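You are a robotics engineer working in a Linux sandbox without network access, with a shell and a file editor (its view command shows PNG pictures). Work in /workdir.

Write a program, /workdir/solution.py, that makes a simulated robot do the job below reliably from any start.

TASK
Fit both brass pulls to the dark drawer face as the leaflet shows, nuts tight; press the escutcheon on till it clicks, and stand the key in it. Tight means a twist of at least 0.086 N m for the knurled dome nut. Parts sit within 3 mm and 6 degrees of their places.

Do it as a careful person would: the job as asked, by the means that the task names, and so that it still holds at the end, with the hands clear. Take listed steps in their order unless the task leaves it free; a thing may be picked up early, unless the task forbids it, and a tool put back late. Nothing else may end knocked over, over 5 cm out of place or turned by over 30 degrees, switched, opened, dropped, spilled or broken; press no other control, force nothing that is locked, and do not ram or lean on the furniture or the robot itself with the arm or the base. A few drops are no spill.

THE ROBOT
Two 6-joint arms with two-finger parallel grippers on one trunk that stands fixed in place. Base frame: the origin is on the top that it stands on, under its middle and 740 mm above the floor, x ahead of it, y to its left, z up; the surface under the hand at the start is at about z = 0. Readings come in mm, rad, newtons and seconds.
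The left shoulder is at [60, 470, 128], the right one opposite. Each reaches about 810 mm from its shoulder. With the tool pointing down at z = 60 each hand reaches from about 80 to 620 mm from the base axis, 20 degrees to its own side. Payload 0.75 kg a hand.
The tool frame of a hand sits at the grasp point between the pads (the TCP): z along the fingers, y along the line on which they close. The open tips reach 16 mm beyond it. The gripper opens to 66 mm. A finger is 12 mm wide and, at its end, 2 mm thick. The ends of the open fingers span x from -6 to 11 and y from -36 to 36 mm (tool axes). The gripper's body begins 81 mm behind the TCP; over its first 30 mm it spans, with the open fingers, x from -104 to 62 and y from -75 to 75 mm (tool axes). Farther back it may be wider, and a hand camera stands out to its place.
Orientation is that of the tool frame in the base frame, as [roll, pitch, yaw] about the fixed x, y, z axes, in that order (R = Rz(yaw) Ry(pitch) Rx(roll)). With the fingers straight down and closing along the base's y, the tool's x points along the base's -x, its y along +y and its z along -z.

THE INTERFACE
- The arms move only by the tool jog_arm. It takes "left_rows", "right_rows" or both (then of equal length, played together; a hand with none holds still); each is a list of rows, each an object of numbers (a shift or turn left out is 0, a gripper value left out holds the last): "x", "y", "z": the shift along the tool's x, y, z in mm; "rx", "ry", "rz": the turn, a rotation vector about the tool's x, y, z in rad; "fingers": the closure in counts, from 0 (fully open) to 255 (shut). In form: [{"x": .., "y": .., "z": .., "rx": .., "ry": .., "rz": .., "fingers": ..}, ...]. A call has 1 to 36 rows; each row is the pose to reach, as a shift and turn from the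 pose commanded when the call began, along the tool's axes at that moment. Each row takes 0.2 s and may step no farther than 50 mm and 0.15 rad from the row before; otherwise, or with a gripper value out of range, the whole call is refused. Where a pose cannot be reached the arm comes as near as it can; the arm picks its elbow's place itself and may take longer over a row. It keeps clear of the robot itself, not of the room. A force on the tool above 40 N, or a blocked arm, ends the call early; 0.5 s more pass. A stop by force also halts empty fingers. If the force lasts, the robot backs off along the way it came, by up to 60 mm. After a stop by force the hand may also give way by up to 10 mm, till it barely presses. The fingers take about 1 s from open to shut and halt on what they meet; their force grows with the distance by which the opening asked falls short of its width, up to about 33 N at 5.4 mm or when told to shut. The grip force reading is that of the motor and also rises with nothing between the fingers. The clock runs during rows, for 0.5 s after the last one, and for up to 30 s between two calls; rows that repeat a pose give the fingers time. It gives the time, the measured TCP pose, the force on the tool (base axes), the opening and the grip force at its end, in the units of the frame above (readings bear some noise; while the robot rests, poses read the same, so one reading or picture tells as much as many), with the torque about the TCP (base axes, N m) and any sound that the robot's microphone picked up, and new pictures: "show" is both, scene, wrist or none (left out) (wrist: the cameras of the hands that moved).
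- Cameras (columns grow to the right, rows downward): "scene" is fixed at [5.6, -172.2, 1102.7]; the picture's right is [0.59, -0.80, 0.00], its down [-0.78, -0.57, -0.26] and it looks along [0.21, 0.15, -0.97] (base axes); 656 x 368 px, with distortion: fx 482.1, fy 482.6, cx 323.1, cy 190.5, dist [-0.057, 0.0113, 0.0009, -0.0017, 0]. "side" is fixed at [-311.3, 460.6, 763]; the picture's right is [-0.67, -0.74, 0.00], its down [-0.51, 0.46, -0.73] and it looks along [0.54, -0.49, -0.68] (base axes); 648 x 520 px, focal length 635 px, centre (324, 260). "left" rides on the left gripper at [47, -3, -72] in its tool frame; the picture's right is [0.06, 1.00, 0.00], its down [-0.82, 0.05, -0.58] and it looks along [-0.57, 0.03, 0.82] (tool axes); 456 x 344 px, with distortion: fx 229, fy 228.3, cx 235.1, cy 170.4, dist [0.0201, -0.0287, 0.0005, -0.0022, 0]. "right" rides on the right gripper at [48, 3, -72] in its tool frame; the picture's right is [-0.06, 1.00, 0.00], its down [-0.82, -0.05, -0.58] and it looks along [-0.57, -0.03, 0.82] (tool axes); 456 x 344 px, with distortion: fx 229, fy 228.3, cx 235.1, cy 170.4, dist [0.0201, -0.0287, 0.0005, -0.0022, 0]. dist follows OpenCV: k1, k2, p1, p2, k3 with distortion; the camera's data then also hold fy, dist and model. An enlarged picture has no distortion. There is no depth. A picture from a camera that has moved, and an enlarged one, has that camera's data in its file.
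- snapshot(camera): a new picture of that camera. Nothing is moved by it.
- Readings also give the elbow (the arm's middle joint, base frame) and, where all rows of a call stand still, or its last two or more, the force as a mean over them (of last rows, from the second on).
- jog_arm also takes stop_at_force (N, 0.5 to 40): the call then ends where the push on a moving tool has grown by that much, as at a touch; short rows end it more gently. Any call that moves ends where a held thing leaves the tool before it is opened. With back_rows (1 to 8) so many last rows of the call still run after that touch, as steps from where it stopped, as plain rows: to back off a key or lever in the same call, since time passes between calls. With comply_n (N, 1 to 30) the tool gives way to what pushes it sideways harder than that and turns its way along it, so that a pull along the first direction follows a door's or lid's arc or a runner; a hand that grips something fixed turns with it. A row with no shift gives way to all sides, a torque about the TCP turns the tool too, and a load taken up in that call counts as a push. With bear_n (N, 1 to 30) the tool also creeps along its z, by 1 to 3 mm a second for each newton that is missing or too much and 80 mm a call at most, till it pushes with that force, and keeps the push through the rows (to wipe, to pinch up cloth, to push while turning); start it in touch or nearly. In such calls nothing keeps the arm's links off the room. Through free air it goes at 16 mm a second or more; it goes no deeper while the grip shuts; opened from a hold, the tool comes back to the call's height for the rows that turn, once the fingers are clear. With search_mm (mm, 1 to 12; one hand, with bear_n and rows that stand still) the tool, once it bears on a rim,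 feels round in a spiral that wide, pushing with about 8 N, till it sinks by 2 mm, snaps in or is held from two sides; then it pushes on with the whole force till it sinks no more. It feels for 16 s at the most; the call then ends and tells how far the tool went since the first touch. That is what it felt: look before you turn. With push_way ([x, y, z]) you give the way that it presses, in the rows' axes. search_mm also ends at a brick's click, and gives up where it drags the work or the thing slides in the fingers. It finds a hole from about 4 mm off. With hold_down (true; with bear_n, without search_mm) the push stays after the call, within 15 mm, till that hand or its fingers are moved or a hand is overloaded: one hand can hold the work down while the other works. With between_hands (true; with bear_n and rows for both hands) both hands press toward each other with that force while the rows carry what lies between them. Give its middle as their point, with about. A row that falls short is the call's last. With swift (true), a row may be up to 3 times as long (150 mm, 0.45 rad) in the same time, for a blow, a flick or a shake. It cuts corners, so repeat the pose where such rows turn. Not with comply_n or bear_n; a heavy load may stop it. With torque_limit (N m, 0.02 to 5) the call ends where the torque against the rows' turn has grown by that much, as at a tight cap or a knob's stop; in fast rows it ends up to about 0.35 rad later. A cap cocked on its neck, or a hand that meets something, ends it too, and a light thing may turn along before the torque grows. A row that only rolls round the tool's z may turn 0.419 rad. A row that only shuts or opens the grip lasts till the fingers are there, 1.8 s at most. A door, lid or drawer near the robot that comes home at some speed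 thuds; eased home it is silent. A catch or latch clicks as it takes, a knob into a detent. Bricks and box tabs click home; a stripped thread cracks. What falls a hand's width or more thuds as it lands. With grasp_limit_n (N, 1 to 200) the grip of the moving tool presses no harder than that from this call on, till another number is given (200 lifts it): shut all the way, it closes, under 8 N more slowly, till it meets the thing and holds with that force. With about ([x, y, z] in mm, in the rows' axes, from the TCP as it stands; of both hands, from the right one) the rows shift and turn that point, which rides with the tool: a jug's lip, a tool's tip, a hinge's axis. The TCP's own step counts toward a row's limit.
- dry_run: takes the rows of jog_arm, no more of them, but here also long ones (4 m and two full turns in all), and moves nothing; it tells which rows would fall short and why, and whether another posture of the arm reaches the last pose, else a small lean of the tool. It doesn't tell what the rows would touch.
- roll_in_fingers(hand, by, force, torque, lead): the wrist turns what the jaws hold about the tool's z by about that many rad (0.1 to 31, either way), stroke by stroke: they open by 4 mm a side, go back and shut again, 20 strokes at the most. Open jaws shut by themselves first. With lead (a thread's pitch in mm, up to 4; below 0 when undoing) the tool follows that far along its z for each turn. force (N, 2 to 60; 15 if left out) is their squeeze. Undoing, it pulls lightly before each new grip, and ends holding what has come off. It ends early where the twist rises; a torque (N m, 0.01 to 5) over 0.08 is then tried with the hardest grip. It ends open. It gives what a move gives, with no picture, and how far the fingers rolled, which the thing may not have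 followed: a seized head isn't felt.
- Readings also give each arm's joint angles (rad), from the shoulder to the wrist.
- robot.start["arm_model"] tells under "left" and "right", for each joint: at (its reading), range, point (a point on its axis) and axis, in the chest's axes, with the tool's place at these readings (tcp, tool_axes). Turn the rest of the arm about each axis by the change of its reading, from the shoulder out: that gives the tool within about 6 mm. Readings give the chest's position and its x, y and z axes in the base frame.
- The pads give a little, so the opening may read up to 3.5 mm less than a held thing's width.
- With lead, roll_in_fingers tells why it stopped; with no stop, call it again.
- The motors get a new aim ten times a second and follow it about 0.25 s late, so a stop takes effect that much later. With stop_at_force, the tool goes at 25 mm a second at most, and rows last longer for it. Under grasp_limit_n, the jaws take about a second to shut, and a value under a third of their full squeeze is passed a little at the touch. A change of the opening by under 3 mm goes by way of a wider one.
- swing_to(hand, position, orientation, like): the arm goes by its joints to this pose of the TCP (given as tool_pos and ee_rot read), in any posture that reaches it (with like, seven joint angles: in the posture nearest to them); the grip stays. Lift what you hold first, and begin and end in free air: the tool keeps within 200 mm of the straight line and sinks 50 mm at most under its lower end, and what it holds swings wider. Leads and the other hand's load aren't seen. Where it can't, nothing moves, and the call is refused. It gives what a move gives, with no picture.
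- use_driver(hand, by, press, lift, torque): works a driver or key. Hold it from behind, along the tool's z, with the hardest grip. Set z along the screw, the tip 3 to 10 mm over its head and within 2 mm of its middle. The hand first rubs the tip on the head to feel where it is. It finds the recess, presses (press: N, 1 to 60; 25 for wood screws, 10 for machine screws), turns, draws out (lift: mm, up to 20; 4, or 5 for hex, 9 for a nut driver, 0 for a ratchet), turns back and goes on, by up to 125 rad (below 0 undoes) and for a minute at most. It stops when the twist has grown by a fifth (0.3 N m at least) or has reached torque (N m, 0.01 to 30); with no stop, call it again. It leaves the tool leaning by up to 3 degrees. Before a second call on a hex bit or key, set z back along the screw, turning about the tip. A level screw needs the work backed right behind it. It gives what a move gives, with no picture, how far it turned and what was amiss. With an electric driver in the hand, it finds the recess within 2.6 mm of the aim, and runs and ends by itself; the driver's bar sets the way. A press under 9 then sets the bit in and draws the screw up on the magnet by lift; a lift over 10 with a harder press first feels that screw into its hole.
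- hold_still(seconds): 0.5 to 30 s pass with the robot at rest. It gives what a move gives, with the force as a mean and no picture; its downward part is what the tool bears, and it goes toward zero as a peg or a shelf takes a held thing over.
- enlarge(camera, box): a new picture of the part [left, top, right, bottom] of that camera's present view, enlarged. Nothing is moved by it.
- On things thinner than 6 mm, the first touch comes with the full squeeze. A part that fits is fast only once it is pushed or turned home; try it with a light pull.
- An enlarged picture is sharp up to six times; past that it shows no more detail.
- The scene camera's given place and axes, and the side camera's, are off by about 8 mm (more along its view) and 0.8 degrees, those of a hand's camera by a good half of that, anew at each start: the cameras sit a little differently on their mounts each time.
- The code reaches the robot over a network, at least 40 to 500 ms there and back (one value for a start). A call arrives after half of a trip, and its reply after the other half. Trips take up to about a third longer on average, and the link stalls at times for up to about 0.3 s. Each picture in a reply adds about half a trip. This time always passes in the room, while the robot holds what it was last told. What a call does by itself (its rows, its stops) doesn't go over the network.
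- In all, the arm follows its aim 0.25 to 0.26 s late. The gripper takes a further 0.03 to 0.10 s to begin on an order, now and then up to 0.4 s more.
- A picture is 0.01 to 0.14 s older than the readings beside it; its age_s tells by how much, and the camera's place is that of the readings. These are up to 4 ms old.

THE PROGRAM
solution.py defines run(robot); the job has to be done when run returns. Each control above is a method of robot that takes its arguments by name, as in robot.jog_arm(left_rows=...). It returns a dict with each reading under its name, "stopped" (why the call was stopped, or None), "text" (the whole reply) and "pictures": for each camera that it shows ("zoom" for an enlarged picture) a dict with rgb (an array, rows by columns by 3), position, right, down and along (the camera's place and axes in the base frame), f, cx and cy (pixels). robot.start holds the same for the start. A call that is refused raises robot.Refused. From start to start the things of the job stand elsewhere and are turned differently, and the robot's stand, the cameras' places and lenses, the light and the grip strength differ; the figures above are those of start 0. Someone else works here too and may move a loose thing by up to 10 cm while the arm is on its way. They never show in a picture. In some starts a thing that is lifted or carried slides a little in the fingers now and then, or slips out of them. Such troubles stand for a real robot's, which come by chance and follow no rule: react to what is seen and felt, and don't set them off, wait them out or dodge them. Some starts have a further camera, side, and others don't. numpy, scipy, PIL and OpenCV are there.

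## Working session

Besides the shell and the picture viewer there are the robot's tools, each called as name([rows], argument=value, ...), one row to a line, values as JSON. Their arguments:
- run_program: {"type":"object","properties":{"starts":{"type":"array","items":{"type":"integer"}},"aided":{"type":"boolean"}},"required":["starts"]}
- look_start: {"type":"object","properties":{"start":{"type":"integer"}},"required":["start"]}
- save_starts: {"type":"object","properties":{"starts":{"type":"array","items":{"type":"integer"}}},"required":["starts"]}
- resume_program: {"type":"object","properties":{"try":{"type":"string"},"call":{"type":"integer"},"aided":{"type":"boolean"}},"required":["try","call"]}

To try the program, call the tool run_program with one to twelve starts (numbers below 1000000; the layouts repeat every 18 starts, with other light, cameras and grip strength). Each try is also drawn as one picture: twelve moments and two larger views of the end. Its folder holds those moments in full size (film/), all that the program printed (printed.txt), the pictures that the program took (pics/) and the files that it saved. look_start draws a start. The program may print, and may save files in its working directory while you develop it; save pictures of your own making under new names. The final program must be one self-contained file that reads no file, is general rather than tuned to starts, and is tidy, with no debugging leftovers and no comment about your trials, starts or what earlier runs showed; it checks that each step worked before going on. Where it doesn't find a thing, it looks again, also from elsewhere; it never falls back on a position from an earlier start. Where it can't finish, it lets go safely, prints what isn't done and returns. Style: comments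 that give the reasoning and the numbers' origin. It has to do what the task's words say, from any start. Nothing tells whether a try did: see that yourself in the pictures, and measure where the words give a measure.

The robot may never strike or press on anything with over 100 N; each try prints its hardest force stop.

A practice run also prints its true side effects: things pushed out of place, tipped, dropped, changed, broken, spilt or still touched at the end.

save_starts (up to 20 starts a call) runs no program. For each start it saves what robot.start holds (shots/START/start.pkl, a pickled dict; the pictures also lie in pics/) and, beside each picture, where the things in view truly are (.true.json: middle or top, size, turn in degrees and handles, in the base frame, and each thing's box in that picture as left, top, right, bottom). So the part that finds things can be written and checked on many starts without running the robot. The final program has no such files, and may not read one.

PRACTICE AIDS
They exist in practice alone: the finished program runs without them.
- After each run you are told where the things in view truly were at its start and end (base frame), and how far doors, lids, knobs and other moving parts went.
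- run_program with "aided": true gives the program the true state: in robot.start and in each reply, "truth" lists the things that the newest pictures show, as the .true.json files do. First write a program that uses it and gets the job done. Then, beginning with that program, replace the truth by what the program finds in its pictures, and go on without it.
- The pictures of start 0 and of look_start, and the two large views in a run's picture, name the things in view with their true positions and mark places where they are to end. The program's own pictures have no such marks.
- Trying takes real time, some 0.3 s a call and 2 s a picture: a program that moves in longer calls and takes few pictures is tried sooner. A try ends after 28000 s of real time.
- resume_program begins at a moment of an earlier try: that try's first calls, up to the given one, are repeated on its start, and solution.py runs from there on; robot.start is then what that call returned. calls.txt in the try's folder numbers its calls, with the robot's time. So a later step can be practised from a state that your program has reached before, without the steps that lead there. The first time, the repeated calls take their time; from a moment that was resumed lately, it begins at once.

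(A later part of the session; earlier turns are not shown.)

```bash
cd /workdir && cat dev/job.py dev/only.py dev/resume.py dev/build.py dev/lib.py dev/t27.py dev/lg.sh dev/vv.py; cat src/60_calibration.py
```

```text
import io
def P3(p): return '%s y%.0f t%.0f'%(p.p.round(1),p.yaw*57.3,p.tilt*57.3)
class _P(pickle.Pickler):
    def persistent_id(s,o):
        if isinstance(o,type) and o.__name__ in('Pose','Arm','Thing','View') : return ('class',o.__name__)
        if isinstance(o,Kind): return ('kind',o.name)
        if isinstance(o,Rec): return ('robot',)
class _U(pickle.Unpickler):
    def persistent_load(s,i):
        return globals()[i[1]] if i[0]=='class' else {k.name:k for k in HOLDS}[i[1]] if i[0]=='kind' else REC[0]
def dumps(o):
    f=io.BytesIO(); _P(f,4).dump(o); return zlib.compress(f.getvalue())
def loads(b): return _U(io.BytesIO(zlib.decompress(b))).load()
def light(o,**k):
    o=copy.copy(o); o.__dict__.update(k); return o
def checkpoint(b,what):
    arms=[]
    for a in b.arms:
        w=View.__new__(View); w.__dict__={k:a.whole.__dict__[k] for k in('lens','dist','size','zoom','camera')}
        arms.append(light(a,whole=w,reply={k:v for k,v in a.reply.items() if k!='pictures'}))
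    d={k:v for k,v in b.__dict__.items() if k not in('room','arms','things','carried','robot')}
    d.update(arms=arms,things=[light(t,views=[]) for t in b.things],carried=b.carried and (b.arms.index(b.carried[0]),)+tuple(b.carried[1:]))
    keep('check',what=what,blob=dumps(d)); log('CHECK',what)
def keep_room(b): keep('room',blob=dumps({k:getattr(b.room,k) for k in('bare','board','leaflet','fixed','open','low')}))
def restore(blob,room):
    b=Fitter.__new__(Fitter); b.__dict__.update(loads(blob)); b.room=Room(b.arms); b.room.__dict__.update(loads(room)); b.refurnish()
    if b.carried: b.carried=(b.arms[b.carried[0]],)+tuple(b.carried[1:])
    return b
def state(b):
    return dict(face=(b.face.R,b.face.p),arms=[(a.offsets,(a.base.R,a.base.p),a.mount.R,a.mount.p,a.balance,a.bias,a.learned,a.given_mount.R) for a in b.arms])
def wrap_(owner,name,after=None,before=None):
    f=owner[name] if isinstance(owner,dict) else getattr(owner,name)
    def g(*a,**k):
        if before: before(*a,**k)
        r=f(*a,**k)
        if after: after(r,*a,**k)
        return r
    if isinstance(owner,dict): owner[name]=g
    else: setattr(owner,name,g)
def _seen(v,s,*a): v.n=REC[0].n; keep('view',arm=s.name,q=s.q,cam=(v.camera.R,v.camera.p),gap=s.gap,balance=s.balance,args=a)
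def F(a): return np.round(a.reply[a.name+'_contact_force']).astype(int)
def _agree(r,kind,pose,views):
    if sys._getframe(2).f_code.co_name!='rated':
        who=sys._getframe(2).f_code.co_name; keep('fit',who=who,kind=kind.name,R=pose.R,p=pose.p,views=[v.n for v in views],score=r); log('   fit',who,kind.name,P3(pose),'%.2f'%r)
def _ident(r,kinds,views,place,face):
    log(' identify',[k.name[:3] for k in kinds],place.round(),'->','%.2f'%r[0],r[1] and r[1].name,r[2] and P3(r[2]))
    keep('fit',who='identify',kind=r[1] and r[1].name,R=r[2] and r[2].R,p=r[2].p if r[2] else place,views=[v.n for v in views],score=r[0])
def install():
    G=globals()
    wrap_(Arm,'look',_seen); wrap_(G,'agreement',_agree); wrap_(G,'identify',_ident)
    wrap_(Bench,'sighted',lambda r,b,a,t:log(' sighted',a.name,t.place.round(),'%.0f'%t.size,'->',r and (r.place.round(),round(r.size))))
    wrap_(Bench,'take_stock',lambda r,b,v:log('stock',*['%s%d,%d/%d'%(t.metal[0],*t.place[:2],t.size) for t in b.things]))
    wrap_(Fitter,'advance',before=lambda b,k:checkpoint(b,k.name))
    wrap_(Fitter,'mount',before=lambda b,a,k,h,s:(checkpoint(b,'mount '+k.name),log(' MOUNT',k.name,a.name,s.p.round(1))),after=lambda r,b,a,k,h,s:log('DONE',k.name))
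    wrap_(Fitter,'pick',before=lambda b,a,t,tool:log(' PICK',t.kind.name,a.name,P3(t.pose),'tool t%.0f q5 %.1f'%(180-tool.tilt*57.3,a.solve(tool)[5])),after=lambda r,b,a,t,tool:log('  held',P3(r),'gap',a.gap,a.reply[a.name+'_gripper_force']))
    wrap_(Fitter,'put',before=lambda b,a,k,h,tool:log(' PUT',k.name,a.name,P3(tool@h),'tool t%.0f'%(180-tool.tilt*57.3)))
    wrap_(Fitter,'measure_held',lambda r,b,a,k,h,s:log('  in hand moved',(r.p-h.p).round(1),(turn_of(r.R@h.R.T)*57.3).round(1),'gap',a.gap))
    wrap_(Fitter,'recover',before=lambda b:checkpoint(b,'recover'))
    S={}
    wrap_(Arm,'settle',before=lambda a,pose,pt,*x,**k:S.update(n=REC[0].n,goal=pose(pt),pt=pt),after=lambda r,a,pose,pt,*x,**k:log('   settle %.2f in %d'%(r,REC[0].n-S['n']),(a.tool(pt)-pose(pt)).round(1)))
    wrap_(Arm,'sink',lambda r,a,d,pt:log('   sink %.1f'%d,(a.tool(pt)-S['goal']).round(1) if np.allclose(S.get('pt',9),pt) else a.tool(pt).round(1),F(a)))
    wrap_(Arm,'roll',lambda r,a,ang,*x,**k:log('   roll %.2f q5 %.2f T %.2f'%(ang,a.q[5],a.twist),a.tool((0,0,TIPS)).round(1),'gap',a.gap,a.reply['stopped'] or ''))
    wrap_(Arm,'grip',lambda r,a,g:g==0 and log('   shut',a.gap))
    def _read(r,a,reply):
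        if REC[0] and (reply.get('stopped') or 'heard' in reply['text']): log('   !!',[l[:260] for l in reply['text'].splitlines() if not l.startswith(('left_','right_','time','chest'))])
    wrap_(Arm,'read',_read)
    _init=Trouble.__init__
    def init(s,*a):
        _init(s,*a); log('TROUBLE',*a); S['t']=S.get('t',0)+1
        if S['t']>MOST: raise RuntimeError('too many troubles')
    Trouble.__init__=init
    wrap_(Bench,'learn',lambda r,b:(log('face',P3(b.face),'cpu %.0f'%time.process_time()),keep('state',**state(b)),keep_room(b)))
RESUME=None; ONLY={}; MOST=8
_run=run
def run(robot):
    robot=REC[0]=Rec(robot); install()
    try:
        if RESUME:
            b=restore(*[base64.b64decode(x) for x in RESUME]); keep('state',**state(b)); keep_room(b); log('resumed')
            resumed(b)
        else:
            for pos,kinds in ONLY.items():
                if np.allclose(robot.start['left_tool_pos'],pos,atol=.3):
                    for k in list(SEATS):
                        v=SEATS.pop(k)
                        if k.name[:3] in kinds: SEATS[k]=v
            _run(robot)
    except Exception: log(traceback.format_exc()); print(traceback.format_exc()[-120:])
    log('END cpu %.0f'%time.process_time())
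def resumed(b):
    if b.carried: b.recover()
    for kind in b.seats:
        if b.seats[kind]: b.fit_all(kind)
    for a in b.arms: b.park(a)
# only.py 0:bac,bai 3:col ... -> builds a solution that fits only those kinds at those starts
import sys,subprocess; sys.path.insert(0,'dev')
from lib import shot
open('dev/_only.py','w').write('ONLY=%r\n'%{tuple(shot(int(a.split(':')[0]))['left_tool_pos']):a.split(':')[1].split(',') for a in sys.argv[1:]})
subprocess.run(['python','dev/build.py','dev/job.py','dev/_only.py'])
# resume.py TRY CALL [extra dev files]: builds solution.py to go on from that checkpoint
import sys,base64,subprocess; sys.path.insert(0,'dev')
from lib import stream
D=stream('runs/%s/data.pkl'%sys.argv[1]); c=[d for d in D if d['tag']=='check' and d['n']==int(sys.argv[2])][-1]; r=[d for d in D if d['tag']=='room'][-1]
open('dev/_state.py','w').write('RESUME=%r\n'%([base64.b64encode(x['blob']).decode() for x in(c,r)],)); print(c['what'])
subprocess.run(['python','dev/build.py','dev/job.py','dev/_state.py']+sys.argv[3:])
# build.py [extra dev files...] -> solution.py ; with no args builds the final program
import sys,glob
s=''.join(open(f).read() for f in sorted(glob.glob('/workdir/src/*.py')))
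if len(sys.argv)>1:
    for f in ['dev/harness.py']+sys.argv[1:]: s+='\n'+open('/workdir/'+f).read()
open('/workdir/solution.py','w').write(s); compile(s,'solution.py','exec'); print(len(s.splitlines()),'lines')
import os,sys,glob,pickle,warnings; sys.path.insert(0,'/workdir/dev')
for _f in sorted(glob.glob('/workdir/src/*.py')): exec(compile(open(_f).read(),_f,'exec'))
from plot import plot,grid
np.set_printoptions(precision=2,suppress=True,linewidth=170)
def show(v,pts=(),lines=(),txt='',k=1):
    im=np.clip(v.rgb,0,255).astype(np.uint8)[:,:,::-1].copy()
    im[v.hidden]=im[v.hidden]//2+np.uint8([40,0,0])
    if k!=1: im=cv2.resize(im,None,fx=k,fy=k,interpolation=cv2.INTER_CUBIC)
    C=[(0,255,0),(255,0,255),(255,255,0),(0,0,255)]
    for n,P in enumerate(pts):
        for p in np.asarray(P).reshape(-1,2): cv2.circle(im,tuple(np.int32((p*k+(k-1)/2)*16).tolist()),10,C[n%4],-1,cv2.LINE_AA,4)
    for P in lines: cv2.polylines(im,[np.int32((np.asarray(P)*k+(k-1)/2)*16)],False,(0,0,255),1,cv2.LINE_AA,4)
    cv2.putText(im,txt,(3,14),0,.45,(0,255,0),1); return im
def stream(f):
    out=[]
    with open(f,'rb') as h:
        while True:
            try: out.append(pickle.load(h))
            except EOFError: return out
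def unpack(r):
    r=dict(r)
    if r.get('pictures'): r['pictures']={k:dict(p,rgb=cv2.imdecode(p['rgb'],1)) for k,p in r['pictures'].items()}
    return r
class Fake:
    def __init__(s,start): s.start=start
def shot(n): return pickle.load(open('/workdir/shots/%d/start.pkl'%n,'rb'))
def load_views(run,CAMQ=True):
    R=stream('/workdir/runs/%s/rec.pkl'%run); D=stream('/workdir/runs/%s/data.pkl'%run); st=unpack(R[0][2])
    arms=[Arm(Fake(st),h) for h in('left','right')]; out={a:[] for a in arms}
    for d in D:
        if d['tag']=='view':
            a=arms[d['arm']=='right']; p=list(unpack(R[d['n']][2])['pictures'].values())[0]
            if CAMQ:
                M=Pose(turn((-.4902,-.4612,1.4594) if a.side>0 else (-.4696,-.4979,1.5742)),(47.47,-a.side*2.85,-71.7))
                d['q']=backward((Pose(orthonormal(np.c_[p['right'],p['down'],p['along']]),p['position'])@M.inverse()).moved(-a.shoulder))
            v=View(p,a.tool_at(d['q'])@a.mount,d['q']); v.what=d['what']; a.hide_fingers(v,66); out[a].append(v)
    return arms,out
def calibrated(s):
    arms,V=load_views('008_start%d'%s); A,R,p=pickle.load(open('/workdir/v/cal%d.pkl'%s,'rb'))
    for a,(o,r,mR,mp) in zip(arms,A):
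        a.offsets,a.rise,a.mount=o,r,Pose(mR,mp)
        for v in V[a]: v.camera=a.tool_at(v.joints)@a.mount; a.hide_fingers(v,66)
    return arms,V,Pose(R,p)
class Run:
    """A recorded try: its views with the cameras they had, and the calibrated state."""
    def __init__(s,name):
        s.name=name; s.R=stream('/workdir/runs/%s/rec.pkl'%name); s.D=stream('/workdir/runs/%s/data.pkl'%name)
        s.start=unpack(s.R[0][2]); s.n=int(name.split('start')[1]); s.V={d['n']:d for d in s.D if d['tag']=='view'}
        st=[d for d in s.D if d['tag']=='state']
        if st:
            st=st[0]
            if os.path.exists('/workdir/v/st_%s.pkl'%name): st=pickle.load(open('/workdir/v/st_%s.pkl'%name,'rb'))
            s.face=Pose(*st['face']); s.learned_at=st['n']
            if 'left' not in (s.start.get('pictures') or {}): s.start=unpack(stream(sorted(glob.glob('/workdir/runs/*_start%d/rec.pkl'%s.n))[0])[0][2]) if s.n>19 else shot(s.n)
            s.arms=[Arm(Fake(s.start),h) for h in('left','right')]
            for a,(o,r,R,p,b,bias,l,g) in zip(s.arms,st['arms']): a.offsets,a.base,a.mount,a.balance=o,(Pose(*r) if isinstance(r,tuple) else Pose(p=a.shoulder+UP*r)),Pose(R,p),b
    def view(s,n):
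        d=s.V[n]; a=s.arms[d['arm']=='right']; p=list(unpack(s.R[n][2])['pictures'].values())[0]
        v=View(p,a.tool_at(d['q'])@a.mount,d['q'],a.balance); a.hide_fingers(v,d['gap']); v.arm=a; v.n=n; return v
    def tagged(s,tag): return [d for d in s.D if d['tag']==tag]
LOOKS=['014_start16']+['015_start%d'%s for s in (2,3,4,9,12,13,15)]
NAMES={'brass backplate':PLATE,'brass bail':BAIL,'brass pivot collar':COLLAR,'knurled dome nut':NUT,'brass escutcheon':ESCUTCHEON,'steel drawer key':KEY}
# offline planner test: real charts, truth poses, teleporting arms
from lib import *
import lib,time
from truth import things
def tele(s,*poses,**k):
    for p in poses: s.q=np.clip(s.solve(p),LOWEST,HIGHEST)
Arm.move=tele
def true_pose(kind,t,rng):
    yaw=np.radians(t['yaw']); tilt=np.radians(t['tilt']); c=np.array(t['centre'])
    if kind.round: R=turn(UP*rng.uniform(0,6.3))@turn(X_AXIS*tilt)
    else: R=turn(UP*yaw)@turn(Y_AXIS*tilt*(kind is not KEY)*rng.choice([-1,1]))
    return placed(R,kind.middle,c-(UP*2 if kind is PLATE else 0))
def bench_of(name):
    r=Run(name); b=Fitter(Fake(r.start)); b.arms=r.arms; b.face=r.face
    V=[r.view(n) for n in r.V if n<=r.learned_at][:16]; b.room.chart(V,b.face); return r,b
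if __name__=='__main__':
  for name in LOOKS[int(sys.argv[1]):int(sys.argv[2])]:
    r,b=bench_of(name); rng=np.random.default_rng(1); t0=time.time(); G=b.face@level(round((b.face.p[0]-15)/50)*50+15,round(b.face.p[1]/50)*50,36,-np.pi/2).inverse()
    b.things=[Thing.known(NAMES[t['name']],G@true_pose(NAMES[t['name']],t,rng)) for t in things(r.n) if t['name'] in NAMES]; b.refurnish()
    b.seats={kind:[b.face.moved(b.face.R@at) for at in places] for kind,places in SEATS.items()}; print('--',name,b.face.p[:2])
    def go(arm,pose,what):
        try: b.use(arm); b.room.go(arm,pose)
        except Trouble as e: print('[NOWAY %s %s]'%(what,pose.p.round()),end=' '); tele(arm,pose)
    for kind in SEATS:
        for _ in range(14):
            if not b.seats[kind]: break
            th=b.find(kind); ways=ways_to_take(b.room,b.arms,th,square_grips); plan=direct_plan(b.room,th,ways,b.seats[kind])
            if th.pose and not th.next:
                for a in sorted(b.arms,key=lambda a:length(a.shoulder-th.place)):
                    P=viewpoints(b.room,a,th.place,th.size)
                    if P: go(a,P[0],'view'); go(a,P[1],'view'); break
                else: print('[NOVIEW]',end=' ')
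            if plan:
                c,a,tool,seat=plan; go(a,tool,'pick'); b.things.remove(th); b.refurnish(); go(a,seating(a,kind,tool.inverse()@th.pose,seat),'seat'); b.seats[kind].remove(seat); print('%s:%s%.1f'%(kind.name[:2],a.name[0],c)+('(t%.0f)'%(180-tool.tilt*57.3) if kind is KEY else ''),end=' ')
            else:
                ways=ways or ways_to_take(b.room,b.arms,th,tipped_grips)
                try: a,i,place=resting_plan(b.room,b.arms,kind,[(c,a,t.inverse()@th.pose) for c,a,t in ways],b.seats[kind])
                except Trouble as e: print('[%s %s %s]'%(kind.name,th.place.round(),e),end=' '); b.things.remove(th); b.seats[kind].pop(); continue
                tool=ways[i][2]; go(a,tool,'pick'); b.things.remove(th); b.refurnish(); go(a,place,'put'); n=Thing.known(kind,fallen(kind,place@tool.inverse()@th.pose)); n.next=True; b.things.append(n); b.refurnish()
                print('<%s %s t%.0f(%.0f)>%d,%d t%.0f(%.0f)>'%(kind.name[:2],a.name[0],th.pose.tilt*57.3,180-tool.tilt*57.3,*n.place[:2],n.pose.tilt*57.3,180-place.tilt*57.3),end=' ')
    print('%.0fs'%(time.time()-t0),flush=True)
awk -v a=$2 -v b=$3 '{n=substr($1,2)+0} n>=a&&n<=b' /workdir/runs/$1/log.txt | grep -v '!!' | cut -c1-${4:-110}
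# vv.py RUN:a-b+RUN:n [cols] [k]: the recorded views in those call ranges
import sys; sys.path.insert(0,'dev')
from lib import *
from fits import outline,K
ims=[]; k=float(sys.argv[3]) if len(sys.argv)>3 else 1
for item in sys.argv[1].split('+'):
    name,ns=item.split(':'); r=Run(name)
    for rg in ns.split(','):
        a,b=(list(map(int,rg.split('-')))*2)[:2]
        for n in sorted(r.V):
            if a<=n<=b:
                v=r.view(n); f=[d for d in r.tagged('fit') if n in d['views'] and d['kind']]
                pts=[outline(K[f[-1]['kind']],Pose(f[-1]['R'],f[-1]['p']),v)] if f else []
                ims.append(show(v,pts,txt='%s %d %s'%(name,n,'%s %.2f'%(f[-1]['who'],f[-1]['score']) if f else ''),k=k))
grid(ims,int(sys.argv[2]) if len(sys.argv)>2 else 3,'v/o.png')


# ---------------------------------------------------------------- calibration
# The hand truly lies several degrees from where it is read, because each joint's zero
# and the camera's mount are a little off. Those errors stay the same during the job, so
# they are fitted once: the mount to the fingers' outline, the rest to the drawer face.

def finger_edges(views):
    """Outline of the open fingers. They are all that stays dark in every picture."""
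    light = np.max([view.light for view in views], axis=0)
    bare = copy.copy(views[0])
    bare.hidden = np.zeros_like(bare.hidden)
    dark = opened(light < 0.52 * np.median(light[:100]), 3)
    return bare.outline(dark, image=light)


def finger_misfit(arm, edges, mount):
    """Pixels by which the edges near the tips miss the fingers' known outline."""
    right = edges[:, 0] > arm.whole.lens[0, 2]
    rims = [arm.whole.pixels(finger_rim(WIDEST, side), mount) for side in (-1, 1)]
    return np.where(right, line_distance(edges, rims[1]), line_distance(edges, rims[0]))


def fit_mount(arm, views):
    """Sets the camera's mount from the fingers alone; gives the edges that it used."""
    edges = finger_edges(views)
    tips = arm.whole.pixels([(3, -WIDEST / 2, TIPS), (3, WIDEST / 2, TIPS)], arm.mount)
    edges = edges[np.linalg.norm(edges[:, None] - tips, axis=2).min(1) < 55]
    if len(edges) < 100:
        raise Trouble(f"the {arm.name} camera does not show its fingers")
    x, _ = robust_fit(lambda x: finger_misfit(arm, edges, arm.mount.moved(x[:3], x[3:])),
                      np.zeros(6), [6] * 3 + [0.012] * 3, [20, 12, 8, 5, 3, 2, 1, 1, 0.5, 0.5])
    arm.mount = arm.mount.moved(x[:3], x[3:])
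    for view in views:
        view.camera = arm.tool_at(view.joints) @ arm.mount
        arm.hide_fingers(view, WIDEST)
    return edges


def balance_colours(arm, views):
    """Sets the camera's colour gains so that the bench, the bluest thing on it, always reads alike."""
    grid = np.stack(np.meshgrid(np.arange(-20, 700, 10.0), np.arange(-550, 551, 10.0), [0.0]), -1)
    colours = np.concatenate([rgb[plain] for rgb, plain in
                              (view.sample(view.rgb, view.pixels(grid)) for view in views)])
    colours = colours[colours.mean(1) > 70]
    colours = colours / colours[:, 1:2]
    blue = colours[:, 2] - colours[:, 0]
    arm.balance = (0.91, 1, 1.1) / np.median(colours[blue > np.median(blue)], axis=0)
    for view in views:
        view.sort_colours(arm.balance)


def face_patch(view):
    """The drawer face's pixels. Its drawings on the leaflet are far smaller."""
    mask = np.zeros(view.red.shape, np.uint8)
    for patch in patches(opened(view.red & ~view.hidden, 3), 900):
        ground = view.ground(patch, FACE_HEIGHT)
        depth = (ground - view.camera.p) @ view.camera.R[:, 2]
        area = np.sum(depth ** 3) / view.lens[0, 0] ** 2 / (view.camera.p[2] - FACE_HEIGHT)
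        if area > 7000 and np.median(ground[:, 0]) < 450:
            cv2.fillConvexPoly(mask, cv2.convexHull(np.int32(patch)), 1)
    return mask > 0


def rough_face(views):
    """The drawer face's pose to within a few centimetres."""
    points = [view.ground(np.argwhere(face_patch(view))[::20, ::-1], FACE_HEIGHT) for view in views]
    if sum(map(len, points)) < 200:
        raise Trouble("the drawer face is not in view")
    cells = np.unique(np.concatenate(points)[:, :2] // 8, axis=0) * 8 + 4
    along = np.linalg.eigh(np.cov(cells.T))[1][:, 1]
    along *= -np.sign(along[1])
    return level(*cells.mean(0), FACE_HEIGHT, np.arctan2(along[1], along[0]))


def face_edges(view, face, reach):
    """Pixels on those top edges of the face that stand out against what lies below."""
    corners = rectangle(-FACE_HALF[0], FACE_HALF[0], -FACE_HALF[1], FACE_HALF[1])
    eye, found = face.inverse()(view.camera.p)[:2], []
    for a, b in zip(corners, np.roll(corners, -1, 0)):
        outward = unit((b[1] - a[1], a[0] - b[0]))
        if (eye - a) @ outward > -5:
            continue
        flat = np.linspace(a, b, int(length(b - a) / 4))[1:-1]
        here, ahead = (view.pixels(face(np.c_[p, np.zeros(len(p))])) for p in (flat, flat + unit(b - a)))
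        normals = unit(ahead - here)[:, ::-1] * (-1, 1)
        inner, plain = view.sample(view.red, here - (reach + 2) * normals)
        points, good = view.sharpen(here[inner & plain], normals[inner & plain], reach)
        found.append(points[good])
    return np.concatenate(found) if found else np.zeros((0, 2))


def face_miss(face, camera, rays):
    seen = face.inverse() @ camera
    beyond = np.abs(np.concatenate(crossing(seen.p, rays @ seen.R.T, [0.0]), axis=1)) - FACE_HALF
    return beyond.max(1)


TILT = 0.003


def calibrate(arms, views, fingers, face, rounds):
    """Fits joint offsets, mounts and the face's pose to the arms' views; gives the pose.

    rounds lists how far, in pixels, edges are sought from where they are expected;
    with None the face's whole coloured patch is used."""
    own_spread = [0.03] * 3 + [0.06, 0.04, 0.04] + [3] * 3 + [0.012] * 3 + [6, 6, 3] + [TILT] * 2
    spread = np.r_[[30, 30, 0.1], own_spread * 2]
    mounts = [arm.mount for arm in arms]
    x = np.r_[face.p[:2], face.yaw, *(np.r_[arm.offsets, np.zeros(6), arm.base.p - arm.shoulder,
                                            turn_of(arm.base.R)[:2]] for arm in arms)]
    centre = np.r_[x[:3], np.zeros(len(x) - 3)]

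    def apply(x):
        for arm, mount, own in zip(arms, mounts, x[3:].reshape(2, -1)):
            arm.offsets, arm.mount = own[:6], mount.moved(own[6:9], own[9:12])
            arm.base = Pose(p=arm.shoulder).moved(own[12:15], (*own[15:], 0))
        return level(x[0], x[1], FACE_HEIGHT, x[2])

    def sights(view, face, reach):
        """(rays, stud or None for the face's edge) for what a view shows."""
        if reach is None:
            return [(view.local_rays(thinned(view.outline(face_patch(view), 1), 60)), None)] * (view.zoom < 1.2)
        found = [(view.local_rays(face_edges(view, face, round(reach * view.zoom))), None)]
        for stud in (face.moved(face.R @ at) for at in STUDS):
            if length(stud.p - view.camera.p) < 300:
                rays = view.local_rays(view.edges("brass"))
                found.append((thinned(rays[np.abs(miss_of(STUD, stud, view.camera, rays)) < reach / 2], 40), stud))
        return [(rays, stud and face.inverse()(stud.p)) for rays, stud in found]

    def arm_misfit(n, face):
        arm, misses = arms[n], []
        for view, seen in zip(views[arm], shown[n]):
            camera = arm.tool_at(view.joints) @ arm.mount
            for rays, stud in seen:
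                miss = (face_miss(face, camera, rays) if stud is None
                        else miss_of(STUD, Pose(p=face(stud)), camera, rays))
                # As an angle, in pixels, so that far views count for less.
                misses.append(miss * 229 * np.abs(rays @ camera.R[2]) / (camera.p[2] - FACE_HEIGHT))
        return np.concatenate(misses + [finger_misfit(arm, fingers[arm], arm.mount)])

    def misfit(x):
        face = apply(x)
        keys = [x[:3].tobytes() + own.tobytes() for own in x[3:].reshape(2, -1)]
        for n, key in enumerate(keys):
            if (n, key) not in known:
                known[n, key] = arm_misfit(n, face)
        return np.concatenate([known[n, key] for n, key in enumerate(keys)])

    for reach in rounds:
        known = {}
        shown = [[[s for s in sights(view, face, reach) if len(s[0])] for view in views[arm]] for arm in arms]
        scales = [20, 12, 8, 5, 3, 2] if reach is None else [reach / 2, reach / 4, reach / 8]
        x, misses = robust_fit(misfit, x, spread, scales, centre)
        face = apply(x)
        for arm in arms:
            for view in views[arm]:
                view.camera = arm.tool_at(view.joints) @ arm.mount
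    return face, float(np.median(np.abs(misses)))
```

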